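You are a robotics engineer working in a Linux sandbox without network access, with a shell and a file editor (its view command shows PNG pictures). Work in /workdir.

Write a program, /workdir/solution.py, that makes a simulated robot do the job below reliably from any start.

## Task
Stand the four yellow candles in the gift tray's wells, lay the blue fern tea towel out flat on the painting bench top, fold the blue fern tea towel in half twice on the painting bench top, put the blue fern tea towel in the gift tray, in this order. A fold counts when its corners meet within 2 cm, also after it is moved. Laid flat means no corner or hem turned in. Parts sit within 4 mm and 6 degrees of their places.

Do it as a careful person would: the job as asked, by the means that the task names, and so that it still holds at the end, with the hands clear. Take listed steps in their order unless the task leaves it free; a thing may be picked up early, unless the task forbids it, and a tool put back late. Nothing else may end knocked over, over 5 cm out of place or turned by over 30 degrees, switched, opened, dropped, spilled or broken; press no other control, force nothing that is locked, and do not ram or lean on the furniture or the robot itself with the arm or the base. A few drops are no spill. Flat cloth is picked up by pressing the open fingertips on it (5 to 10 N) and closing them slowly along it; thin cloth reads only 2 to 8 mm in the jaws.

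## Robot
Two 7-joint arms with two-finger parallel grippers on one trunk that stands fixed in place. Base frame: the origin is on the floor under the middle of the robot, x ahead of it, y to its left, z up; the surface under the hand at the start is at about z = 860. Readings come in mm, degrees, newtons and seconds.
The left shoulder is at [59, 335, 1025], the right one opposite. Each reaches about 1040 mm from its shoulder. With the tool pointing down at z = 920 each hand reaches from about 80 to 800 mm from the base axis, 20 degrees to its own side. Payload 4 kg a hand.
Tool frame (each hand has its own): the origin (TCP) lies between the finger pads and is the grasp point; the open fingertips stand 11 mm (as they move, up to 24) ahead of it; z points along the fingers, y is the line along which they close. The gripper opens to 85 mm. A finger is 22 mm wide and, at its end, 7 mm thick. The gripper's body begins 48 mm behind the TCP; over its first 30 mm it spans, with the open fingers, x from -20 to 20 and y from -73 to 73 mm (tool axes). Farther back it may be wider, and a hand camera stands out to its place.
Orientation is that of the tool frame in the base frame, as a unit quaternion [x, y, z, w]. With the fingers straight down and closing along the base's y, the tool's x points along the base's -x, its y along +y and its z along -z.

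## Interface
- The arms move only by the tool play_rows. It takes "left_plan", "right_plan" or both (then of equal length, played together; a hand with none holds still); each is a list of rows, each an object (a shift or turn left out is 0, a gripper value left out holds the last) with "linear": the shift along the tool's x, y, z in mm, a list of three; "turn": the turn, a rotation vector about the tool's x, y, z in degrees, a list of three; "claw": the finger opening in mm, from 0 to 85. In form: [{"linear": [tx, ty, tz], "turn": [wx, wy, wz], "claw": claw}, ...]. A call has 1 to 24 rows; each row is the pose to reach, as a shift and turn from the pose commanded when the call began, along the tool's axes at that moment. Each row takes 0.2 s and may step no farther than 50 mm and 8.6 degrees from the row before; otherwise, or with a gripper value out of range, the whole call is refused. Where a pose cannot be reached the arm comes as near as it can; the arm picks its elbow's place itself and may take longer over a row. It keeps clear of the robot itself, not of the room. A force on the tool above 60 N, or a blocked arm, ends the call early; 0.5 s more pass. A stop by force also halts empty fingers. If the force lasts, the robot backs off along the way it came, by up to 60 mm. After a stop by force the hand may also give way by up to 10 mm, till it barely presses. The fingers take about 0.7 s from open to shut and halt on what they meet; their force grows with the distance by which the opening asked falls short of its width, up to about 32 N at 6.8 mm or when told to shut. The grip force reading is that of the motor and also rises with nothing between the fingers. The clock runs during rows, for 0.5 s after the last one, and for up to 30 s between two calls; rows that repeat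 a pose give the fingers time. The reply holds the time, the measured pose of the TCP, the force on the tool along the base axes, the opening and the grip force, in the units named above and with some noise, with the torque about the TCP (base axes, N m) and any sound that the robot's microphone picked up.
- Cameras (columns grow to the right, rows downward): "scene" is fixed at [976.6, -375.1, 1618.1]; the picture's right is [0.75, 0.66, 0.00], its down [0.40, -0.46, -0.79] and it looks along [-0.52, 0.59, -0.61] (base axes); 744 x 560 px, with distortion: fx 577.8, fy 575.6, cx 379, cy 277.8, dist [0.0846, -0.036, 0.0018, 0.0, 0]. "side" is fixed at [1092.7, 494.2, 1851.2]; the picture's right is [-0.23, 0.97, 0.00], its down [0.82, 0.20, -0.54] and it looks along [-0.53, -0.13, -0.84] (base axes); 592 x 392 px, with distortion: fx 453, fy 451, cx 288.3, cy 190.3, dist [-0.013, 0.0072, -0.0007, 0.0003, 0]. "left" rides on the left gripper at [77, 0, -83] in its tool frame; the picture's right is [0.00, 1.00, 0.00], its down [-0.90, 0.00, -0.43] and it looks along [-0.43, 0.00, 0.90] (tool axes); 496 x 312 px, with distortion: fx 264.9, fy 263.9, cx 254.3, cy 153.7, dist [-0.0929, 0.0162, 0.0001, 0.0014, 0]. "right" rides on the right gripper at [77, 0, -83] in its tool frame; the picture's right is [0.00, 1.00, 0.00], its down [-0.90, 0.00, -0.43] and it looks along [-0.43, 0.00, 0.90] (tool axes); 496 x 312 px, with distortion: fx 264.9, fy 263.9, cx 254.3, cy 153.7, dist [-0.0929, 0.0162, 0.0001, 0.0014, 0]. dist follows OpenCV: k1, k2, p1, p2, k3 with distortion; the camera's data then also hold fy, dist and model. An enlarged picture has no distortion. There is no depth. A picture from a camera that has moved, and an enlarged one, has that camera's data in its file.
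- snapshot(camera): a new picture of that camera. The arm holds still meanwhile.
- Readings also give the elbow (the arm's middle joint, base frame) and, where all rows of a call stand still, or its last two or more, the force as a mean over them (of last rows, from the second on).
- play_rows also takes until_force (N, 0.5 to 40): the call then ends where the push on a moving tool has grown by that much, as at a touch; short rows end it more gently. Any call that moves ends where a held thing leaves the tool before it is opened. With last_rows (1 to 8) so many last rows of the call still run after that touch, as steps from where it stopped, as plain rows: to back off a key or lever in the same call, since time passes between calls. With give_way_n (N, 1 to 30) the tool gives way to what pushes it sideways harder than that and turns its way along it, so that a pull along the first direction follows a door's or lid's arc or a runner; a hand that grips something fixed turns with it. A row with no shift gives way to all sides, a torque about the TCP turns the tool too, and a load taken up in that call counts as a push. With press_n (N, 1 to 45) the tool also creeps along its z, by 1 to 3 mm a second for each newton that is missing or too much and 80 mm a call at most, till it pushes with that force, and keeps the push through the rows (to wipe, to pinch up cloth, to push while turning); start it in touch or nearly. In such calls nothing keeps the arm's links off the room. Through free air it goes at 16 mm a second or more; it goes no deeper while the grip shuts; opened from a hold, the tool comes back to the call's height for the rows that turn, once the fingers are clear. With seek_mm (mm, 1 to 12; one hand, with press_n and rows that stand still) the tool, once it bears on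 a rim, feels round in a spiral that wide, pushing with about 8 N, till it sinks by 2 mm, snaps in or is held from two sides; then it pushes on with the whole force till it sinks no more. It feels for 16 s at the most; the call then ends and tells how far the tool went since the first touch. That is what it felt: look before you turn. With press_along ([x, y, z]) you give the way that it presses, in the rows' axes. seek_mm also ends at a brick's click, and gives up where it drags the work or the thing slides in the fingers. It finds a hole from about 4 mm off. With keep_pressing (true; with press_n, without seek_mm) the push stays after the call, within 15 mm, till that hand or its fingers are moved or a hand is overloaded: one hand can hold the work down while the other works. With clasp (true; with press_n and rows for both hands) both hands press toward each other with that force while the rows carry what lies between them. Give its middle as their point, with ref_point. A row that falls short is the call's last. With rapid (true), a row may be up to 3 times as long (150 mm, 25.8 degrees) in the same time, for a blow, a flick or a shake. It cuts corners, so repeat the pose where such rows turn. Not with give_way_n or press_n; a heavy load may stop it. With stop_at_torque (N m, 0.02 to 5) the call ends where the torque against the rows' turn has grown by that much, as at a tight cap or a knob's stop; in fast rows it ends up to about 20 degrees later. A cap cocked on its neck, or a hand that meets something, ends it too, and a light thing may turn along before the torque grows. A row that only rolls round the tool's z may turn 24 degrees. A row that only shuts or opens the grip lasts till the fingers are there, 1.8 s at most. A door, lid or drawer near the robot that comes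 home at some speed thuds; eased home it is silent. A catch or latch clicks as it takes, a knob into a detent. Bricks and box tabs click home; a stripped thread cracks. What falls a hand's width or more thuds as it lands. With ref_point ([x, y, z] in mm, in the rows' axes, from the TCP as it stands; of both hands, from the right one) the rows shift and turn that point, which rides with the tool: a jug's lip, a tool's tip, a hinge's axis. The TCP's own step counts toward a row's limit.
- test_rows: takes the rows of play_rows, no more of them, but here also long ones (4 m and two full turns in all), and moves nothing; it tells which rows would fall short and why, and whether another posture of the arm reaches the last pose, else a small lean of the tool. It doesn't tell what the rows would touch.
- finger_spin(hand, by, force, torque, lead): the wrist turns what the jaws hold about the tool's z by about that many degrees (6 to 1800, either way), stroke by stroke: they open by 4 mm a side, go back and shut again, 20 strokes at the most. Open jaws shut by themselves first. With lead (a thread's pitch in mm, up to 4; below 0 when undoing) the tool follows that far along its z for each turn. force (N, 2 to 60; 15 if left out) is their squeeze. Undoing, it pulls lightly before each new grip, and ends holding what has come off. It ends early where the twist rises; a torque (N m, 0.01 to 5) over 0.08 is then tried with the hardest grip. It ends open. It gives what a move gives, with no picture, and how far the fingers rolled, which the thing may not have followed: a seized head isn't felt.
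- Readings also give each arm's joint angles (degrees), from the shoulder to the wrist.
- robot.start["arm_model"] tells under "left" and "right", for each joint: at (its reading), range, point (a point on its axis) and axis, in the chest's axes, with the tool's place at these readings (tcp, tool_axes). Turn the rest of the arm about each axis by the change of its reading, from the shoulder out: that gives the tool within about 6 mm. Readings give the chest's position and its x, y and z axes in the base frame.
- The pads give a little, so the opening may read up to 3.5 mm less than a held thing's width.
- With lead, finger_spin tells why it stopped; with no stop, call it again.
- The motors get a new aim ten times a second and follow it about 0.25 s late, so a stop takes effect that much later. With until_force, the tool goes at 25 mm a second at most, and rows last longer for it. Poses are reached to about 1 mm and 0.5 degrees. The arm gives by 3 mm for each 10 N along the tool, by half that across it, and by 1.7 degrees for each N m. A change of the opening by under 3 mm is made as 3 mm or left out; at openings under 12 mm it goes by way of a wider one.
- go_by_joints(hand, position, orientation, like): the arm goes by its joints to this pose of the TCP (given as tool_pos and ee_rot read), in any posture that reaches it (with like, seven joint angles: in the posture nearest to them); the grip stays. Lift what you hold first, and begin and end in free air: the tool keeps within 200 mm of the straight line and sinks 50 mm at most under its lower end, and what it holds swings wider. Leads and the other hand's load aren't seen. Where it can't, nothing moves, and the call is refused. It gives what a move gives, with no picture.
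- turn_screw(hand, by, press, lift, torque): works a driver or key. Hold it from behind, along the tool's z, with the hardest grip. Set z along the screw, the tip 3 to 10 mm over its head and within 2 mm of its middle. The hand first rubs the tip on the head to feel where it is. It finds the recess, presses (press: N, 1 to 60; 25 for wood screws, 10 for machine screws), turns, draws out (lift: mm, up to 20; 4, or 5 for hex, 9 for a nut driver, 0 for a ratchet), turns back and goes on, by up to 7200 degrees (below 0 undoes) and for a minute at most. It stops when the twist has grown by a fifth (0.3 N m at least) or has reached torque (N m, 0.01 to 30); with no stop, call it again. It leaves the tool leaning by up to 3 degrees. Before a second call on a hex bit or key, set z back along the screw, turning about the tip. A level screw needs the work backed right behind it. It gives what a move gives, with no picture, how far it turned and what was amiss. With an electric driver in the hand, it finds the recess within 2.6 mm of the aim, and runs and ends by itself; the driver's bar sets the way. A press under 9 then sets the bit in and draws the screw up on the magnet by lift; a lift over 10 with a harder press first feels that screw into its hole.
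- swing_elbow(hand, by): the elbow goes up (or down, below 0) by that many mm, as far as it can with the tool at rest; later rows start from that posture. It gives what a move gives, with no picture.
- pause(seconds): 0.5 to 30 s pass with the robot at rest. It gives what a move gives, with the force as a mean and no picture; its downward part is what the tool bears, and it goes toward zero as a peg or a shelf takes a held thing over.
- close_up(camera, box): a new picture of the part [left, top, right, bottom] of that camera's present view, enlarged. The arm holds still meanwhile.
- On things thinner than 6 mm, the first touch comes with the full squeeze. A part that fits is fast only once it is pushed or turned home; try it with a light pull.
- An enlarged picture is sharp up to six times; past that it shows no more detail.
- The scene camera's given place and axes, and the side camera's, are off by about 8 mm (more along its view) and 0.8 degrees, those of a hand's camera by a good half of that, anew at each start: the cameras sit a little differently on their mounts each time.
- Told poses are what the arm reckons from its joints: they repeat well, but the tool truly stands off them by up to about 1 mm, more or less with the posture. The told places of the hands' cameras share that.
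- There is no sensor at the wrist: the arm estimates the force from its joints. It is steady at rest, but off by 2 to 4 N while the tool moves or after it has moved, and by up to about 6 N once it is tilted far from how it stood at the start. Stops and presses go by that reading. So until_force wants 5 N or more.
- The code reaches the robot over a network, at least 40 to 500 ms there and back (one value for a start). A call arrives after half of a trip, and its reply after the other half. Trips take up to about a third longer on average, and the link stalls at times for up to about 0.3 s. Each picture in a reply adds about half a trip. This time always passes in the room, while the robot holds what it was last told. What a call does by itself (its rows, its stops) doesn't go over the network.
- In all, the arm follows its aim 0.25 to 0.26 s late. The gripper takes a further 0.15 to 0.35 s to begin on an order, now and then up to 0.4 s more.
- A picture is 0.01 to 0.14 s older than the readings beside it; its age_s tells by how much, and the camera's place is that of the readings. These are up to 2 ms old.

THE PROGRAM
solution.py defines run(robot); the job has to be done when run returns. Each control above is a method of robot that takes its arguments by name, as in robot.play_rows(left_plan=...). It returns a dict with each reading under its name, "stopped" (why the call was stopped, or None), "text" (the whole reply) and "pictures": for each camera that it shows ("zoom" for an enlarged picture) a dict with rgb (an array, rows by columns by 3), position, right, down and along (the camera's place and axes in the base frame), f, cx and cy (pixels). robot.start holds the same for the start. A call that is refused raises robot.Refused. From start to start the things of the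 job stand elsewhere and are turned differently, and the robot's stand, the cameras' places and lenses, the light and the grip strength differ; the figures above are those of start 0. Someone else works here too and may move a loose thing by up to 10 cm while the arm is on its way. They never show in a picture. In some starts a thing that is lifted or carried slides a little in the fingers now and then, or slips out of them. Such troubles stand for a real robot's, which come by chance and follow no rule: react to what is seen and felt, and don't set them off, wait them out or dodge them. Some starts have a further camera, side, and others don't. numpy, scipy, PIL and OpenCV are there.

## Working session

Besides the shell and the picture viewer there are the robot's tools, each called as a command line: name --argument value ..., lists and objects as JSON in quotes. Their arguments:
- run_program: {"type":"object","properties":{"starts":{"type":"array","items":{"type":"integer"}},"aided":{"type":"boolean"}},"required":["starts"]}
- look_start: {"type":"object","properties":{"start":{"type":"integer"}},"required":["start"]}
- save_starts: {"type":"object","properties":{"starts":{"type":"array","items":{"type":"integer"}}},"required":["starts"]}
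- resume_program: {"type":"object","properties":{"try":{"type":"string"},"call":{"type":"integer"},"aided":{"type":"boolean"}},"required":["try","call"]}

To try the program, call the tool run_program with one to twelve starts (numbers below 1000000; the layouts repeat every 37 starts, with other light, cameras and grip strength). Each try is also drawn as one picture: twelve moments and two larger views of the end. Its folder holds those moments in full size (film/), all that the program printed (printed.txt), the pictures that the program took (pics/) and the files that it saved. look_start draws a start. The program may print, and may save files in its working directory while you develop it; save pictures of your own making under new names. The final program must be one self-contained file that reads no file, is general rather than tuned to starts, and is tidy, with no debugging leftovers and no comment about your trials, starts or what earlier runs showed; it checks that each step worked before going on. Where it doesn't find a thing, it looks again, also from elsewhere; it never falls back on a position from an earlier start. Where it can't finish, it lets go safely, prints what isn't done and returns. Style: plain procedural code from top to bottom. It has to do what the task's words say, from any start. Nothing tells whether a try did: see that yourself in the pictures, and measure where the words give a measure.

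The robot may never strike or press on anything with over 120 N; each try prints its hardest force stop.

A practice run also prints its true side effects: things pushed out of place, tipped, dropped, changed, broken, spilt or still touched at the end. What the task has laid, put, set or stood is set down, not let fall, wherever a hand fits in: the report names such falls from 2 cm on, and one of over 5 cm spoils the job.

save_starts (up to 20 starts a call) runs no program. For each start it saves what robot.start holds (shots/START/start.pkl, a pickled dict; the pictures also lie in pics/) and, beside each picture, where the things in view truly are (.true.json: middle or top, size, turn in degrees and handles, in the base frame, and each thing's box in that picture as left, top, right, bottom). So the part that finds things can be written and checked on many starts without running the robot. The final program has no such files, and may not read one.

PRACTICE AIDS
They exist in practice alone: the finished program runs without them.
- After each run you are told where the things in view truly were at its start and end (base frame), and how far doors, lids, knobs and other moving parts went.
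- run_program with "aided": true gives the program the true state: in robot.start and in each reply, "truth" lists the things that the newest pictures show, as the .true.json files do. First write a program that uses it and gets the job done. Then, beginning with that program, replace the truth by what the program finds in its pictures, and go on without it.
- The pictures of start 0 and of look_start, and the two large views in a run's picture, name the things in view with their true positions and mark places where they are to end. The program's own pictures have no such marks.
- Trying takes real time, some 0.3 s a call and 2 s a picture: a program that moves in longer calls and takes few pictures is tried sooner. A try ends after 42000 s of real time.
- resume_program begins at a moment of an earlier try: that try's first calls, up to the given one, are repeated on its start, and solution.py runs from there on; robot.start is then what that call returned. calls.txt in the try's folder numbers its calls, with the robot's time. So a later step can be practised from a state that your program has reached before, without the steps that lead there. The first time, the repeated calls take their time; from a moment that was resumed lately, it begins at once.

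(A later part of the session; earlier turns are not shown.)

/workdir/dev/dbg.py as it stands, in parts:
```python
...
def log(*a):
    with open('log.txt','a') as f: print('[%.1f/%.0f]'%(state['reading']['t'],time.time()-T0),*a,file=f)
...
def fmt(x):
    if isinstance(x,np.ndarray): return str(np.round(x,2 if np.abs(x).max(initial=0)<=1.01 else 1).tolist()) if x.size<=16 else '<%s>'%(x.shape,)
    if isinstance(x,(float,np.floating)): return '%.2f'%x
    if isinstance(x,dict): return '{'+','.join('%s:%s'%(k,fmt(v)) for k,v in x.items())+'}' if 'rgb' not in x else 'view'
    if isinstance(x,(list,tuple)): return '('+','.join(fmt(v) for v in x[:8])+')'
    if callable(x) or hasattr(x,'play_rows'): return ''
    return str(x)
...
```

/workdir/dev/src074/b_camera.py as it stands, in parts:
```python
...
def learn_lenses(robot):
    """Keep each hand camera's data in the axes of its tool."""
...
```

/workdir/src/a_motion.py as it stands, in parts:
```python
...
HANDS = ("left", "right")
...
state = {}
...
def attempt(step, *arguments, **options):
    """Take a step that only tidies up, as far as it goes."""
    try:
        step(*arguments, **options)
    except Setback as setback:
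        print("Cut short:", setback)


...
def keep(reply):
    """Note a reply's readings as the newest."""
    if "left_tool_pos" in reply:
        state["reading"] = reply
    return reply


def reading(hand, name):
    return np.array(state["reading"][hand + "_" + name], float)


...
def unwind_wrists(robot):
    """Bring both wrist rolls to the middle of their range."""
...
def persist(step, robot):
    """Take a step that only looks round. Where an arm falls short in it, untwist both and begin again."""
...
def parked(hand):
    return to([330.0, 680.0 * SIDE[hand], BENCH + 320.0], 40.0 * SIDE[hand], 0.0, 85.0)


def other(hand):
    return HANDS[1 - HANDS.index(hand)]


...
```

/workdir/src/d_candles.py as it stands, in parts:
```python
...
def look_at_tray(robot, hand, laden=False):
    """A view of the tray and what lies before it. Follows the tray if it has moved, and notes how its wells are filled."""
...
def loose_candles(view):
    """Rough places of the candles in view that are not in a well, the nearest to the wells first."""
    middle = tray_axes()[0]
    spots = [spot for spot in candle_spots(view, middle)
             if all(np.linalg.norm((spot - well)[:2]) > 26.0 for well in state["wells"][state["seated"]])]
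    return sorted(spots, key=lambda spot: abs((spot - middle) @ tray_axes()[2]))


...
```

```bash
cd /workdir; sed -n 68,92p src/f_towel.py; echo ------; cat src/c_see.py src/d_candles.py
```

```text
def pinch(robot, holds, towel=None):
    """Press the open fingertips on the cloth, and shut them along it. Given a map, first sees that it still holds good."""
    state["tried"] += [hold[0] for hold in holds.values()]
    hover(robot, holds, 50.0)
    hand = list(holds)[-1]
    if towel is not None:
        check_unmoved(robot, hand, towel, holds[hand][0])
    floor = 0.0 if towel is None else towel["level"] - BENCH - 2.0
    move(robot, {hand: [on_cloth(hand, hold, floor + height) for height in (25.0, 3.0)] for hand, hold in holds.items()})
    press_and_shut(robot, list(holds))


def press_and_shut(robot, hands):
    keep(robot.play_rows(**{hand + "_plan": [{}, {}, {}, {"claw": 0.0}] for hand in hands}, press_n=9.5))
    check_hold(hands)


def draw_taut(robot, widest):
    """Part the hands, to this width at the most, till the hem between them is taut. Returns the width to carry it with."""
    tips = np.array([pose_of(hand)[0] for hand in HANDS])
    check_hold(HANDS)
    move(robot, {hand: to(tips.mean(0) + SIDE[hand] * widest / 2 * unit(tips[0] - tips[1])) for hand in HANDS}, speed=14.0, until_force=5.5)
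    check_hold(HANDS)
------

# ---------------------------------------------------------------- colours

def tones(view):
    """Each pixel's red, green and blue as logarithms, less those of the wood in the same picture."""
    colour = np.log(cv2.GaussianBlur(view["rgb"].astype(np.float32), (0, 0), 0.6) + 8.0)
    warmth = colour[..., 0] - colour[..., 2]
    wood = (warmth > 0.35) & (warmth < 1.0) & (colour[..., 0] > 4.5) & (colour[..., 0] - colour[..., 1] < 0.45)
    usual = np.median(colour[wood], 0) if wood.sum() > 500 else np.log([188.0, 150.0, 100.0])
    return np.moveaxis(colour - usual.astype(np.float32), -1, 0)


def yellow(view):
    red, green, cool = tones(view)
    return ((green - cool > 0.33) & (red - green < 0.2) & (red > -1.1)).astype(np.float32)


def blue(view):
    red, _, cool = tones(view)
    return (cool - red > 0.95).astype(np.float32)


def disc(radius):
    steps = np.arange(-np.ceil(radius), np.ceil(radius) + 1)
    return (np.hypot(steps[:, None], steps) <= radius).astype(np.uint8)


# ---------------------------------------------------------------- finding the wells and the candles

def hollowness(view, points):
    """How much each point looks like the middle of an empty well: an orange rim, darker within on all sides."""
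    step = points[1, 0, 0] - points[0, 0, 0]
    red, green, _ = tones(view)
    light, orange = sample(view, red + 2.0, points) - 2.0, sample(view, red - green, points)
    offsets = grid((0.0, 0.0), np.ceil(25.0 / step) * step, 0.0, step)
    radius, bearing = np.linalg.norm(offsets, axis=2), np.arctan2(offsets[..., 1], offsets[..., 0])
    spread = 0.7 + 0.5 * step
    outer, inner = (np.exp(-((radius - WELL_RADIUS - sign * 1.2 * spread) / spread) ** 2) for sign in (1.0, -1.0))

    def mean(image, weights):
        return cv2.filter2D(image, -1, weights / weights.sum())

    sides = [np.cos(bearing - side) > 0.8 for side in np.radians(np.arange(0, 360, 60))]
    drops = np.sort([mean(light, outer * side) - mean(light, inner * side) for side in sides], axis=0)
    likely = (mean(light, outer) > -0.4) & (mean(light, radius < 10.0) > -0.8)
    likely &= mean(orange, outer) > np.maximum(mean(orange, radius < 10.0) + 0.01, -0.01)
    return likely * np.mean(np.minimum(drops[:3 if step > 1.0 else 6], 0.5), axis=0)


def find_wells(view, near, half=260.0):
    """The middles of the four wells, which are empty, and which hold an upright candle; None where their row does not show."""
    step = 1.5
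    points = grid(near, half, RACK, step)
    empty = np.clip(hollowness(view, points) / 0.12, 0.0, 1.0)
    tops = sample(view, yellow(view), points + UP * (TRAY_FLOOR + CANDLE_LENGTH - RACK))
    filled = cv2.filter2D(tops, -1, disc(14.0 / step) / disc(14.0 / step).sum())
    either = cv2.dilate(np.maximum(empty, 0.7 * filled ** 2), disc(2.0)) + 0.1 * empty + 0.1 * filled
    spots = np.concatenate([np.argwhere(empty > 0.7), 3 * np.argwhere(filled[::3, ::3] > 0.95)])[:2000]
    if not len(spots):
        return None
    rows = np.array([[(k - slot) * WELL_PITCH / step * along(angle) for k in range(4)]
                     for angle in np.arange(-90.0, 90.0, 1.5) for slot in range(4)])
    cells = np.clip(spots[:, None, None] + np.round(rows).astype(int), 0, np.array(either.shape) - 1)
    scores, covered = either[cells[..., 0], cells[..., 1]], filled[cells[..., 0], cells[..., 1]] > 0.2
    scores = scores.sum(2) * ((scores > 0.55).sum(2) >= 3) * ((scores > 0.55) | covered).all(2)
    spot, row = np.unravel_index(scores.argmax(), scores.shape)
    if scores[spot, row] == 0.0:
        return None
    wells = points[tuple(cells[spot, row].T)]
    free = (filled < 0.6)[tuple(cells[spot, row].T)] & (either > 0.55)[tuple(cells[spot, row].T)]
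    for k in np.flatnonzero(free):
        wells[k] = well_middle(view, wells[k])[0]
    return wells, free, np.array([seated(view, well) for well in wells])


def seated(view, well):
    """Whether a candle stands upright in this well: yellow fills its middle and does not reach out beside it."""
    points = grid(well, 35.0, RACK + 30.0, 1.0)
    wax, radius = sample(view, yellow(view), points), np.linalg.norm((points - well)[..., :2], axis=2)
    return wax[radius < 11.0].mean() > 0.8 and wax[(radius > 28.0) & (radius < 35.0)].mean() < 0.08


def well_middle(view, guess):
    """The middle of the empty well near this guess, and how plainly it shows."""
    points = grid(guess, 34.0, RACK, 0.5)
    score = hollowness(view, points)[50:-50, 50:-50]
    best = np.unravel_index(score.argmax(), score.shape)
    return points[50:-50, 50:-50][best], score[best]


def same_wells(first, second, near):
    """Pixels of the wells in two views."""
    for view in (first, second):
        if "wells" not in view:
            view["wells"] = (find_wells(view, near, 150.0) or [[]])[0]
    pairs = [(a, b) for a in first["wells"] for b in second["wells"] if np.linalg.norm(a - b) < 25.0]
    return tuple(project(view, np.reshape(pairs, (-1, 2, 3))[:, k]) for k, view in enumerate((first, second)))


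def candle_spots(view, near, half=420.0):
    """Rough places of all that is yellow and of a candle's width."""
    step = 2.0
    points = grid(near, half, BENCH + 40.0, step)
    mask = (sample(view, yellow(view), points) > 0.5).astype(np.uint8)
    depth = cv2.distanceTransform(mask, cv2.DIST_L2, 5) * step
    blobs = ndimage.label(mask)[0]
    spots = []
    for blob in np.unique(blobs[depth > 11.0]):
        inside = np.where(blobs == blob, depth, 0.0)
        if inside.max() > 27.0 or (blobs == blob).sum() * step ** 2 > 9000.0:
            continue
        while inside.max() > 11.0:
            peak = points[np.unravel_index(inside.argmax(), inside.shape)]
            spots.append(points[(inside > inside.max() - 3.0) & (np.linalg.norm(points - peak, axis=2) < 26.0)].mean(0))
            inside[np.linalg.norm(points - spots[-1], axis=2) < 38.0] = 0.0
    return spots


def candle_rims(middle, axis):
    """Points round both ends of a candle."""
    across = unit(np.cross(axis, [0.6, 0.0, 0.8] if abs(axis[2]) > 0.9 else UP))
    ring = np.array([along(angle) for angle in range(0, 360, 10)]) @ [across, np.cross(axis, across)]
    return np.concatenate([middle + CANDLE_RADIUS * ring + end * axis * CANDLE_LENGTH / 2 for end in (-1.0, 1.0)])


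def fit_candle(view, near):
    """The middle and the axis (toward the wick) of the candle nearest to this point, or None."""
    wax = yellow(view)
    for well in state["wells"][state["seated"]]:
        cv2.fillConvexPoly(wax, cv2.convexHull(project(view, candle_rims(at(well, RACK + 20.0), UP)).astype(np.int32)), 0.0)
    blobs, count = ndimage.label(cv2.morphologyEx(wax, cv2.MORPH_OPEN, disc(3.0)))
    shapes = [np.argwhere(blobs == blob)[:, ::-1] for blob in range(1, count + 1)]
    shapes = [shape for shape in shapes if len(shape) > 400]
    if not shapes:
        return None
    shape = min(shapes, key=lambda pixels: np.linalg.norm(pixels - project(view, near), axis=1).min())
    directions = np.array([along(angle) for angle in range(0, 360, 15)])
    extent = (shape @ directions.T).max(0)
    pixel = np.linalg.norm(near - view["origin"]) / view["matrix"][0, 0]
    flat = on_plane(view, shape[::7], BENCH + CANDLE_RADIUS)[:, :2]
    lengthwise = heading(np.linalg.eigh(np.cov(flat.T))[1][:, 1])
    fits = []
    for upright, z in ((True, BENCH + 4.0 + CANDLE_LENGTH / 2), (False, BENCH + CANDLE_RADIUS)):

        def placed(guess):
            return at(guess, z), UP if upright else at(along(guess[2]), 0.0)

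        def misses(guess):
            outline = (project(view, candle_rims(*placed(guess))) @ directions.T).max(0)
            return np.append((outline - extent) * pixel + guess[3], guess[3])

        fit = least_squares(misses, [*flat.mean(0), lengthwise, 0.0], loss="soft_l1")
        fits.append((np.sqrt(np.mean(fit.fun ** 2)), *placed(fit.x)))
    miss, middle, axis = min(fits, key=lambda fit: fit[0])
    if miss > (8.0 if over_tray(middle) else 3.0):
        return None
    if axis[2] < 0.5 and wick_shows(view, middle, -axis) > wick_shows(view, middle, axis):
        axis = -axis
    return middle, axis


def wick_shows(view, middle, axis):
    """How plainly a pale thread stands out from this end of a lying candle."""
    out, across = np.meshgrid(np.arange(32.5, 37.0, 0.5), np.arange(-7.0, 7.1, 0.4), indexing="ij")
    points = middle + out[..., None] * axis + across[..., None] * np.cross(UP, axis)
    pale = sample(view, tones(view)[2], points).mean(0)
    return np.max(pale[8:-8] - np.maximum(pale[:-16], pale[16:]))


# ---------------------------------------------------------------- the first look round

def survey(robot):
    """Look over the bench with both hands for the tray's wells and the towel."""
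    for x, y in ((570.0, 430.0), (570.0, 200.0), (520.0, 750.0), (750.0, 430.0)):
        targets = {hand: np.array([x, y * SIDE[hand], BENCH]) for hand in HANDS}
        move(robot, {hand: viewpoint(hand, target, 520.0) for hand, target in targets.items()}, within=150.0)
        for hand, target in targets.items():
            untwist(robot, hand)
            view = snapshot(robot, hand)
            found = None if "wells" in state else find_wells(view, target, (240.0, 450.0))
            if found is not None and found[1].all():
                state["wells"] = found[0]
            cloth = towel_points(view, target, (300.0, 500.0))
            if len(cloth) > len(state.get("towel", [])):
                state["towel"] = cloth
        if "wells" in state and "towel" in state:
            return
    raise GiveUp("the %s was not found" % ("towel" if "wells" in state else "tray"))


def share_out(robot):
    """Give the tray to the nearer hand, and let each hand learn how its camera sits over the wells or the towel."""
    wells, towel = state["wells"].mean(0), at(state["towel"].mean(0), BENCH + 10.0)
    state["tray side"] = unit(wells - towel)
    state["tray hand"] = min(HANDS, key=lambda hand: np.linalg.norm(wells - SHOULDER[hand]))
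    for hand in (other(state["tray hand"]), state["tray hand"]):
        move(robot, {other(hand): parked(other(hand))}, within=150.0)
        if hand == state["tray hand"] or np.linalg.norm(wells - SHOULDER[hand]) < np.linalg.norm(towel - SHOULDER[hand]):
            calibrate(robot, hand, wells, lambda a, b: same_wells(a, b, wells), shifts=(120.0, -120.0))
        else:
            calibrate(robot, hand, towel, lambda a, b: matches(a, b, grid(towel, 160.0, towel[2], 1.0)))


def towel_points(view, near, half):
    """Points of the largest blue thing in view, if it is large enough to be the towel."""
    step = 3.0
    points = grid(near, half, BENCH + 10.0, step)
    mask = largest(cv2.morphologyEx(sample(view, blue(view), points), cv2.MORPH_CLOSE, disc(3.0)) > 0.5)
    return points[mask & (mask.sum() * step ** 2 > 6000.0)]


# ---------------------------------------------------------------- the candles

def tray_axes():
    """The middle of the row of wells, the way along it (away from the robot) and the way to the towel's place."""
    wells = state["wells"]
    row = unit(wells[3] - wells[0])
    row *= np.sign(row[0])
    across = np.cross(UP, row)
    return wells.mean(0), row, across * np.sign(across @ state["tray side"])


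def from_wells(point):
    """How far the point lies from the row of wells, away from the tray."""
    middle, _, across = tray_axes()
    return (middle[:2] - point[:2]) @ across[:2]


def over_tray(point):
    middle, row, across = tray_axes()
    return abs((point - middle) @ row) < 130.0 and -35.0 < (point - middle) @ across < 225.0


def look_at_tray(robot, hand, laden=False):
    """A view of the tray and what lies before it. Follows the tray if it has moved, and notes how its wells are filled."""
    middle, row, across = tray_axes()
    for shift, distance in ((-60.0, 440.0), (0.0, 350.0), (0.0, 540.0), (120.0, 500.0), (-180.0, 500.0)):
        target = middle + shift * across + 15.0 * row
        view = look_at(robot, hand, target, max(distance, 480.0 * laden), heading(row), None if laden else 85.0)
        found = find_wells(view, middle)
        if found is not None:
            state["wells"], state["free"], state["seated"] = found
            return view
    raise GiveUp("the tray's wells were not found again")


def loose_candles(view):
    """Rough places of the candles in view that are not in a well, the nearest to the wells first."""
    middle = tray_axes()[0]
    spots = [spot for spot in candle_spots(view, middle)
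             if all(np.linalg.norm((spot - well)[:2]) > 26.0 for well in state["wells"][state["seated"]])]
    return sorted(spots, key=lambda spot: abs((spot - middle) @ tray_axes()[2]))


def find_candle(robot, hand, spot):
    """Look straight down on the candle at this spot. Returns its middle and its axis."""
    for _ in range(3):
        spot = at(spot, BENCH + 30.0)
        rise(robot, [hand], 110.0)
        move(robot, {hand: viewpoint(hand, spot, 240.0, heading(tray_axes()[1]))})
        candle = fit_candle(close_up(robot, hand, spot, 65.0), spot)
        if candle is None:
            break
        if np.linalg.norm((candle[0] - spot)[:2]) < 20.0:
            return candle
        spot = candle[0]
    raise Setback("no candle shows there")


def holds_candle(hand):
    return 29.5 < reading(hand, "finger_gap") < 40.0 and reading(hand, "grasp_force") > 8.0


def take_candle(robot, hand, middle, axis, others, floor=BENCH + 8.0):
    """Take a candle that stands on this floor by its top, or a lying one near its wick."""
    upright = axis[2] > 0.5
    if upright:
        def room(yaw):
            fingers = [middle[:2] + side * 33.0 * along(yaw + 90.0) for side in (-1.0, 1.0)]
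            return min([42.0] + [np.linalg.norm(finger - spot[:2]) for finger in fingers for spot in others])

        yaw = max(heading(tray_axes()[1]) + np.array([0.0, 20.0, -20.0, 45.0, -45.0, 70.0, -70.0, 90.0]), key=room)
        tip, tilt = at(middle, floor + 26.0), np.zeros(2)
    else:
        yaw = heading(axis)
        tip, tilt = at(middle + 12.0 * axis, TRAY_RIM + 12.0 if over_tray(middle) else BENCH + 18.0), -6.0 * along(yaw)
    move(robot, {hand: to(at(tip, BENCH + 100.0), yaw, tilt, 54.0)})
    view = snapshot(robot, hand)
    if sample(view, yellow(view), middle + 0.7 * (candle_rims(middle, axis)[None] - middle)).mean() < 0.85:
        raise Setback("the candle has been moved")
    move(robot, {hand: to(tip, yaw, tilt)}, speed=100.0)
    if not upright:
        move(robot, {hand: to(at(tip, touch_down(robot, hand, BENCH - 2.0) + 3.0))})
    grip(robot, [hand], 26.0)
    if not holds_candle(hand):
        raise Setback("the candle was missed")


def free_spot(hand, others):
    """A bare place before the tray that the hand reaches both lying level and pointing down."""
    middle, row, across = tray_axes()
    tray = middle + 93.0 * across + grid((0.0, 0.0), 120.0, 0.0, 30.0).reshape(-1, 3) @ [row, across, UP]
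    things = np.concatenate([tray, state["towel"][::20], np.reshape(others, (-1, 3))])[:, :2]

    def worth(spot):
        lane = spot[:2] - np.arange(-20.0, 320.0, 20.0)[:, None] * along(azimuth(hand, spot))
        room = np.linalg.norm(lane[:, None] - things, axis=2).min()
        depth, distance = (spot - middle) @ row, (middle - spot) @ across
        margin = min(depth + 130.0, 290.0 - depth, distance - 80.0, 480.0 - distance - max(depth - 180.0, 0.0))
        return min(room, 2.0 * margin, 120.0) - 0.03 * abs(distance - 200.0)

    return max((at(SHOULDER[hand][:2] + reach * along(angle), BENCH) for reach in (590.0, 625.0, 660.0)
                for angle in np.arange(-80.0, 80.0, 2.0)), key=worth)


def stand_up(robot, hand, others):
    """Stand the lying candle that the hand holds on a bare part of the bench. Returns that place."""
    spot = free_spot(hand, others)
    yaw = azimuth(hand, spot)
    tip = at(spot[:2] + 16.0 * along(yaw), BENCH + 40.0)
    move(robot, {hand: [to(at(pose_of(hand)[0], BENCH + 90.0)), to(tip + 55.0 * UP, yaw, 0.0),
                        to(tip + 55.0 * UP, yaw, 82.0 * along(yaw)), to(tip + 20.0 * UP)]})
    touch_down(robot, hand, tip[2] - 6.0)
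    grip(robot, [hand], 52.0)
    move(robot, {hand: [to(pose_of(hand)[0] + 25.0 * UP, claw=70.0), to(tip + 100.0 * UP), to(tip + 130.0 * UP, yaw, 0.0)]})
    return spot


def put_in_well(robot, hand, well):
    """Stand the held candle in this well."""
    _, row, across = tray_axes()
    yaw = heading(row)
    move(robot, {hand: [to(at(pose_of(hand)[0], BENCH + 140.0)), to(at(well - 55.0 * row, BENCH + 140.0), yaw, 0.0)]})
    well, shows = well_middle(close_up(robot, hand, well, 45.0), well)
    if shows < 0.08:
        raise Setback("the well has been moved")

    def lower(ahead, aside):
        place, here = at(well + ahead * row + aside * across, RACK + 44.0), pose_of(hand)[0]
        height = max(here[2], place[2])
        move(robot, {hand: [to(at(here, height)), to(at(place, height)), to(place, yaw, 0.0)]}, speed=100.0)
        if not holds_candle(hand):
            raise Setback("the candle slipped out")
        return touch_down(robot, hand, TRAY_FLOOR + 18.0)

    if lower(0.0, 0.0) > TRAY_FLOOR + 31.0:
        # The rack beside the well tells how far the candle stands out from the fingers.
        rack = lower(0.0, 11.0)
        trials = [(0.0, 0.0), (2.5, 0.0), (-2.5, 0.0), (0.0, 2.2), (0.0, -2.2), (5.0, 0.0), (-5.0, 0.0), (7.5, 0.0), (-7.5, 0.0)]
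        if not any(lower(*trial) < rack - 7.0 for trial in trials):
            raise Setback("the candle does not go into its well")
    grip(robot, [hand], 48.0)


def put_candle_aside(robot, hand, others):
    """Set down the candle that the hand may still hold after a setback, and draw the hand away."""
    if holds_candle(hand):
        spot = free_spot(hand, others)
        move(robot, {hand: [to(at(pose_of(hand)[0], BENCH + 140.0)), to(at(spot, BENCH + 140.0), azimuth(hand, spot), 0.0),
                            to(at(spot, BENCH + 50.0))]})
        touch_down(robot, hand, BENCH)
    if reading(hand, "finger_gap") < 45.0:
        grip(robot, [hand], 54.0)
    rise(robot, [hand], 130.0)


def stand_candles(robot):
    """Fill the wells one by one, till a look at the tray shows a candle upright in each."""
    hand, tried, others = state["tray hand"], [], []
    attempt(rise, robot, HANDS, 150.0)
    attempt(move, robot, {other(hand): parked(other(hand))}, within=150.0)
    for _ in range(24):
        try:
            put_candle_aside(robot, hand, others)
            spots = loose_candles(look_at_tray(robot, hand))
            if state["seated"].all():
                return
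            for shift in ((130.0, -220.0), (-60.0, -260.0), (60.0, 200.0), (250.0, 0.0)):
                spots = spots or loose_candles(look_at(robot, hand, tray_axes()[0] + np.array(shift) @ tray_axes()[1:], 480.0))
            if not spots:
                raise GiveUp("no candle was found for %d of the wells" % (~state["seated"]).sum())
            spot = min(spots, key=lambda spot: sum(np.linalg.norm(spot - place) < 25.0 for place in tried))
            others = [place for place in spots if place is not spot] + list(state["wells"][state["seated"]])
            tried.append(spot)
            middle, axis = find_candle(robot, hand, spot)
            take_candle(robot, hand, middle, axis, others)
            if axis[2] < 0.5:
                middle, axis = find_candle(robot, hand, stand_up(robot, hand, others))
                if axis[2] < 0.5:
                    raise Setback("the candle did not stay standing")
                take_candle(robot, hand, middle, axis, others, BENCH)
            wells = state["wells"][state["free"] if state["free"].any() else ~state["seated"]]
            put_in_well(robot, hand, min(wells, key=lambda well: np.linalg.norm(well - middle)))
        except Setback as setback:
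            print("Beginning a candle again:", setback)
    attempt(put_candle_aside, robot, hand, others)
    raise GiveUp("a candle would not go into its well")
```

```bash
cd /workdir; cat dev/build.sh dev/xb.sh dev/dbg.py dev/e10.py dev/y9.py dev/xlib.py; cat dev/ed.py; cat dev/queue.txt; nproc; free -g
```

```text
cd /workdir; cat src/[a-y]*.py dev/dbg.py dev/$1.py > solution.py; python3 -c "import solution"
cd /workdir; cat src/[a-y]*.py dev/dbg.py > solution.py; echo "_look=look_at_towel" >> solution.py; cat dev/xlib.py dev/$1.py >> solution.py; python3 -c "import solution"

import time
STARTS={(356, 410, 1201): 0, (373, -49, 1204): 1, (342, 158, 1208): 2, (390, 449, 1128): 3, (408, 476, 1140): 4, (344, 150, 1204): 5, (417, 194, 1164): 6, (414, 199, 1158): 7, (416, 196, 1108): 8, (385, 252, 1168): 9, (361, 105, 1165): 10, (271, 609, 1189): 11, (386, 250, 1155): 12, (432, 157, 1141): 13, (356, 292, 1175): 14, (325, 435, 1208): 15, (370, 70, 1182): 16, (391, 242, 1142): 17, (401, 226, 1145): 18, (357, 118, 1157): 19, (376, 264, 1151): 20, (352, 296, 1201): 21, (433, 154, 1114): 22, (387, 247, 1187): 23, (296, 589, 1198): 24, (367, 82, 1176): 25, (342, 422, 1199): 26, (335, 546, 1154): 27, (354, 128, 1196): 28, (332, 177, 1213): 29, (454, 432, 1127): 30, (411, 486, 1161): 31, (444, 313, 1112): 32, (366, 279, 1212): 33, (420, 187, 1160): 34, (334, 174, 1194): 35, (309, 214, 1210): 36}
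T0=time.time()
def which(robot):
    p=np.array(robot.start['left_tool_pos'])
    return STARTS[min(STARTS,key=lambda k:np.linalg.norm(p-k))]
def log(*a):
    with open('log.txt','a') as f: print('[%.1f/%.0f]'%(state['reading']['t'],time.time()-T0),*a,file=f)
def brief(tag,hs=HANDS):
    log(tag,*["| %s %s F%s gap %.1f gf %.1f"%(h[0],pose_of(h)[0].round(1).tolist(),reading(h,'force').tolist(),reading(h,'finger_gap'),reading(h,'grasp_force')) for h in hs])
_keep=keep
def keep(r):
    if r.get('truth'):
        for t in r['truth']:
            if 'votive' not in t['name']: state.setdefault('truth',{})[t['name']+('_top' if 'top' in t else '')]=t
        state['truth_all']=r['truth']
    r=_keep(r)
    if r.get('stopped') and 'as was asked' not in r['stopped']: log('STOP',r['stopped'][:90])
    return r
def snap(robot,c): return keep(robot.snapshot(camera=c))['pictures'][c]
def tw(): return state['truth']['blue fern tea towel']
def tcorners(robot,cam='scene'):
    if cam: snap(robot,cam)
    t=tw(); log('corners',np.array(t['own_corners'],int).tolist(),'open',t['lies_open'],'top',t['top_z']); return np.array(t['own_corners'])
def zoom(robot,P,cam='side',half=50):
    p=robot.start['pictures'][cam]
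    d=np.array(P,float)-p['position']; z=d@p['along']; u=p['f']*(d@p['right'])/z+p['cx']; v=p['f']*(d@p['down'])/z+p['cy']
    H,W=p['rgb'].shape[:2]; hv=half*H/W
    u=np.clip(u,half,W-half);v=np.clip(v,hv,H-hv)
    return keep(robot.close_up(camera=cam,box=[int(u-half),int(v-hv),int(u+half),int(v+hv)]))['pictures']['zoom']
def fmt(x):
    if isinstance(x,np.ndarray): return str(np.round(x,2 if np.abs(x).max(initial=0)<=1.01 else 1).tolist()) if x.size<=16 else '<%s>'%(x.shape,)
    if isinstance(x,(float,np.floating)): return '%.2f'%x
    if isinstance(x,dict): return '{'+','.join('%s:%s'%(k,fmt(v)) for k,v in x.items())+'}' if 'rgb' not in x else 'view'
    if isinstance(x,(list,tuple)): return '('+','.join(fmt(v) for v in x[:8])+')'
    if callable(x) or hasattr(x,'play_rows'): return ''
    return str(x)
def trace(*names,args=False,hands=False):
    for n in names:
        def mk(n,f):
            def w(*a,**k):
                r=f(*a,**k)
                log(n,*([fmt(list(a)),fmt(k)] if args else []),'->',fmt(r))
                if hands:
                    hs=[h for h in HANDS if any(isinstance(x,(str,list,tuple,dict)) and (h==x if isinstance(x,str) else any(isinstance(y,str) and y==h for y in x)) for x in a)]
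                    brief('   ',hs)
                return r
            return w
        globals()[n]=mk(n,globals()[n])
_move=move
def move(robot,paths,*a,**k):
    try: return _move(robot,paths,*a,**k)
    except Setback as e:
        if 'fell' in str(e): log('SHORT',fmt(paths)); brief('  '); log(state['reading']['text'][:400].replace('\n',' '))
        raise
_print=print
def print(*a,**k):
    if 'file' in k: return _print(*a,**k)
    log('PRINT',*[str(x)[:110] for x in a])
def tcandles(tag='true'):
    log(tag,[(c['centre'],c['tilt']) for c in state.get('truth_all',[]) if 'votive' in c['name']])
trace('hem_bulge','rescaled','striped_end','mounting_error','outline_box','corner_near','strip_flaw','corner_gap','unevenness','tray_moved','draw_taut','find_candle','scoop_place')
def gs(tag,hs): log(tag,*['%s z%.0f gap %.1f gf %.0f F%s'%(h[0],pose_of(h)[0][2]-860,reading(h,'finger_gap'),reading(h,'grasp_force'),reading(h,'force').round().astype(int).tolist()) for h in hs])
_pinch=pinch
def pinch(robot,holds,*a):
    log('pinch',fmt({h:v[:2] for h,v in holds.items()}))
    try: _pinch(robot,holds,*a)
    finally: gs('  shut',holds)
_look=look_at_towel
def look_at_towel(robot,hand,near,*a,**k):
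    t=_look(robot,hand,near,*a,**k)
    log('SEE area %.3f'%t['open'],hand,fmt(state['error'][hand]),'level',t['level'])
    if 'truth' not in state: return t
    q=tcorners(robot,None)
    if t['open']<.3 and t['level']>863: log('  spread %.0f'%max(np.linalg.norm(a-b) for a,b in combinations(q,2)))
    elif t['level']>862.5: log('  pairs %.0f %.0f'%(np.linalg.norm(q[0]-q[1]),np.linalg.norm(q[2]-q[3])))
    return t
_tc=towel_corners
def towel_corners(t):
    r=_tc(t); log('  seen',[(c['place'].round().astype(int).tolist(),round(c['score'],2)) for c in r if c['score']>.45]); return r
def mark(*names):
    for n in names:
        def mk(n,f):
            def w(*a,**k): log('DO',n); return f(*a,**k)
            return w
        globals()[n]=mk(n,globals()[n])
mark('splay','turn_back','unfold','smooth','lay','drag','fold_lengthwise','fold_across','slide','fetch','lift','scoop','put_in_tray','stand_up','put_in_well')
_mv=move
def move(robot,paths,*a,**k):
    r=_mv(robot,paths,*a,**k)
    if k.get('within')==60. and len(list(paths.values())[0])==3: log('  lifted')
    if k.get('speed')==50.: gs('  under',paths)
    return r
_ut=untwist
def untwist(robot,hand):
    j=reading(hand,'joint angles'); _ut(robot,hand)
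    if abs(j[0])>120 or abs(j[2])>60: log('untwist',hand,fmt(j),fmt(reading(hand,'joint angles')))
_fr=find_room
def find_room(robot):
    tcandles(); _fr(robot); log('room',fmt(state['place']))
_fw=find_wells
def find_wells(v,n,*a):
    r=_fw(v,n,*a)
    if a==(200.,): log('  wells',None if r is None else fmt(r[0].mean(0)-state['wells'].mean(0)))
    return r
_li=lift
def lift(robot,hand):
    try: _li(robot,hand)
    finally: gs('  hanging',[hand])
PATIENCE=PATIENCE
_run=run
def run(robot):
    import traceback
    try: _run(robot)
    except Exception: log('CRASH',traceback.format_exc()[-700:]); _print('CRASH')
    log('END')
import json
def setup(robot,n):
    E=json.load(open('/workdir/dev/errs.json'))[str(n)]
    state['error']={h:np.array(v) for h,v in E['error'].items()}; state['finger row']=E['row']
def side_view(robot,tag,slants=(60.,),yaw=110.):
    q=Q(robot)
    towel=_look(robot,'right',q.mean(0)[:2]+[-60,90],300.,BENCH+5.)
    near,(way,_),size=outline_box(towel,along(-90.))
    end=striped_end(towel,near+size[0]/2*way,way)
    log(tag,'gate %.1f'%corner_gap(towel,size,end,90.),'size',fmt(size)); Q(robot,tag)
    corner=near+size[0]/2*way+size[1]/2*along(heading(way)+90.)
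    target=at(corner,BENCH+12.)
    for s in slants:
        hand=min(HANDS,key=lambda h:np.linalg.norm(corner+400*along(yaw)-SHOULDER[h][:2]))
        come_to(robot,hand,viewpoint(hand,target,300.,yaw,aslant=s),target,150.)
        close_up(robot,hand,target,60.); log('SIDE',hand,fmt(corner),fmt(way)); brief('  ',[hand])
def f2(robot,n,opening,inset,cant,pleat,back,press=9.5,wipe=None):
    setup(robot,n); q=Q(robot,'strip')
    towel=_look(robot,'right',q.mean(0)[:2]-[60,0],400.,BENCH+3.)
    near,axes,size,ends=both_ends(towel,along(90.))
    first,second=sorted(ends,key=lambda end:from_wells(end['place']))
    point,way=first['place']-inset*first['out'],second['out']
    end=second['place']-back*way+[2.,0.]
    hand=min(HANDS,key=lambda hand:np.linalg.norm([point,end]-SHOULDER[hand][:2],axis=1).max())
    side=90.*np.sign(way[1]); start=point,heading(-first['out'])-side
    hold=(*start,-cant*first['out'])
    hover(robot,{hand:hold},opening); drop=13.*((opening/85.)**3-(50/85.)**3)
    move(robot,{hand:[on_cloth(hand,hold,1.+h-drop) for h in (25.,3.)]}); gs('down',[hand])
    keep(robot.play_rows(**{hand+'_plan':[{},{},{},{'claw':0.}]},press_n=press)); gs('shut',[hand]); Q(robot,'pinched')
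    move(robot,{other(hand):stand_by(other(hand),max(point,end,key=lambda place:-SIDE[hand]*place[1]))},idle=other(hand))
    arc=over_arc({hand:start},{hand:(end,heading(way)-side)},way,BENCH+16.,120.,ARC)
    k=pleat/32.
    move(robot,arc,speed=150.); gs('over',[hand]); end=pose_of(hand)[0][:2]; Q(robot,'held')
    grip(robot,[hand],30.)
    iron(robot,{hand:(end,way)},BENCH+5.,wipe or ((10.,9.,30.),(pleat-2.,7.,30.),(pleat+10.,3.,30.)))
    rise(robot,[hand],40.); Q(robot,'wiped')
    iron(robot,{hand:(end+(pleat-32.)*way+(TOWEL_WIDTH/4-13.)*along(heading(way)-side),way)},BENCH+6.,FLATTEN)
    side_view(robot,'RESULT')
def tipshot(robot,hand):
    tip=pose_of(hand)[0]
    close_up(robot,hand,tip,45.)
def pn(robot,n,*variants):
    setup(robot,n)
    for k,(opening,inset,cant,press,steps) in enumerate(variants):
        q=Q(robot,'strip')
        towel=_look(robot,'right',q.mean(0)[:2]-[60,0],400.,BENCH+3.)
        ends=both_ends(towel,along(90.))[3]; first=ends[k]; hand=HANDS[k]
        point=first['place']-inset*first['out']; hold=(point,heading(-first['out'])+90.*SIDE[hand],-cant*first['out'])
        hover(robot,{hand:hold},opening); drop=13.*((opening/85.)**3-(50/85.)**3)
        move(robot,{hand:[on_cloth(hand,hold,1.+h-drop) for h in (25.,3.)]}); m0=reading(hand,'moment'); gs('down',[hand])
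        keep(robot.play_rows(**{hand+'_plan':[{},{},{}]+[{'claw':c} for c in steps]},press_n=press)); gs('shut',[hand]); log('tilt',fmt(pose_of(hand)[2]),'moment',fmt(reading(hand,'moment')-m0))
        tipshot(robot,hand); Q(robot,'pinched')
        move(robot,{hand:to(at(point-20*first['out'],BENCH+45.))},speed=100.); gs('lifted',[hand]); tipshot(robot,hand)
        zoom(robot,pose_of(hand)[0]-20*UP,'scene',62)
        if k+1<len(variants):
            move(robot,{hand:to(at(point,BENCH+12.))},speed=100.); grip(robot,[hand],50.)
class Enough(Exception): pass
def pk(robot,n,force):
    global lay_flat,fold_lengthwise,corner_height,corner_gap,look_at_towel,put_in_tray
    setup(robot,n); q=Q(robot,'strip'); calls=[0]; state['towel']=q
    def lay_flat(*a):
        calls[0]+=1
        if calls[0]>1: raise GiveUp('spoilt')
        return ()
    fold_lengthwise=lambda r:(q.mean(0)[:2]-[60,0],along(90.))
    _h,_g,_l=corner_height,corner_gap,look_at_towel
    def corner_height(*a):
        h=_h(*a); log('height %.1f'%h); return force.pop(0) if force else h
    def corner_gap(*a):
        g=_g(*a); log('gap %.1f'%g,fmt(a[1]),fmt(a[2])); return min(g,12.)
    def look_at_towel(*a):
        t=_l(*a); Q(robot,'look'); return t
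    pack_towel(robot)
import fcntl,os
def pop():
    with open('/workdir/dev/queue.txt','r+') as f:
        fcntl.flock(f,fcntl.LOCK_EX); L=f.read().strip().split('\n'); f.seek(0); f.truncate(); f.write('\n'.join(L[1:])+'\n')
    return L[0]
def gs(tag,hs): log(tag,*['%s z%.1f F%.0f gap %.1f gf %.0f'%(h[0],pose_of(h)[0][2]-860,reading(h,'force')[2],reading(h,'finger_gap'),reading(h,'grasp_force')) for h in hs])
def resume(robot):
    keep(robot.start)
    robot.start.setdefault('pictures',{})
    for c in ('left','right','scene'): robot.start['pictures'][c]=snap(robot,c)
    learn_lenses(robot); state['edge']=tb()[0]-440; state['finger row']={h:190 for h in HANDS}
    X,Y=tb()[:2]; state['tried']=[]; state['tray side']=np.array([0,1.,0]); state['tray hand']='left'; state['towel hand']='right'
    state['wells']=np.array([[X-295+k*58.5,Y+27,RACK] for k in (-1.5,-.5,.5,1.5)])
    tray=Y+27; apart=np.clip(tray,355,627); state['place']=np.array([state['edge']+160,tray-apart]); state['room']={1.:min(apart-200,330),-1.:-280.}
def tb(): return state['truth']['painting bench top_top']['top']
def Q(robot,tag=None):
    snap(robot,'scene'); q=np.array(tw()['own_corners'],float)
    if tag: log(tag,q.astype(int).tolist(),'top',tw()['top_z'],'spread %.0f'%max(np.linalg.norm(a-b) for a,b in combinations(q,2)))
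    return q
def up(robot,hs,z): move(robot,{h:to(at(pose_of(h)[0],860+z)) for h in hs},speed=150.)
def run(robot):
    line=pop(); resume(robot); log('EXP',line)
    try: exec(line,globals(),{'robot':robot})
    except (Setback,GiveUp) as e: print(e)
A,B,C,D,E,F=['/workdir/src/'+n+'.py' for n in ('a_motion','b_camera','c_see','d_candles','e_cloth','f_towel')]
def sub(f,a,b):
    s=open(f).read(); assert s.count(a)==1,(f,s.count(a),a[:60]); open(f,'w').write(s.replace(a,b))
def cut(f,start,end,new):
    s=open(f).read(); i=s.index(start); j=s.index(end,i) if end else len(s); open(f,'w').write(s[:i]+new+s[j:])

2
               total        used        free      shared  buff/cache   available
Mem:               3           0           3           0           0           3
Swap:              0           0           0
```

```bash
cd /workdir; cat > dev/e13.py <<'EOF'
_ut=untwist
def untwist(robot,hand):
    j=reading(hand,'joint angles'); _ut(robot,hand)
    if abs(j[0])>120 or abs(j[2])>60: log('untwist',hand,fmt(j),fmt(reading(hand,'joint angles')))
def run(robot):
    keep(robot.start); learn_lenses(robot)
    try:
        unwind_wrists(robot); persist(survey,robot); persist(share_out,robot)
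        hand=state['tray hand']
        attempt(rise,robot,HANDS,150.); attempt(move,robot,{other(hand):parked(other(hand))},within=150.)
        n=len(loose_candles(look_at_tray(robot,hand)))
        persist(find_room,robot)
        log('OK',n,hand,fmt(state['edge']),fmt(state['place']),fmt(reading('left','joint angles')),fmt(reading('right','joint angles')))
    except (GiveUp,Setback,robot.Refused) as e: log('FAILED',e)
EOF
sh dev/build.sh e13; ls runs | tail -30; du -sh runs; df -h /workdir | tail -1
```

```text
073_start223
073_start225
073_start226
073_start227
073_start229
073_start231
073_start232
073_start234
073_start236
073_start248
073_start255
074_start275
074_start277
074_start279
074_start280
074_start282
074_start283
074_start284
074_start287
074_start288
074_start289
074_start291
074_start294
075_start289
076_start289
077_start279
078_start279
079_start279
080_start279
081_start279
1.1G	runs
/dev/vda        252G  2.7G   79G   4% /
```

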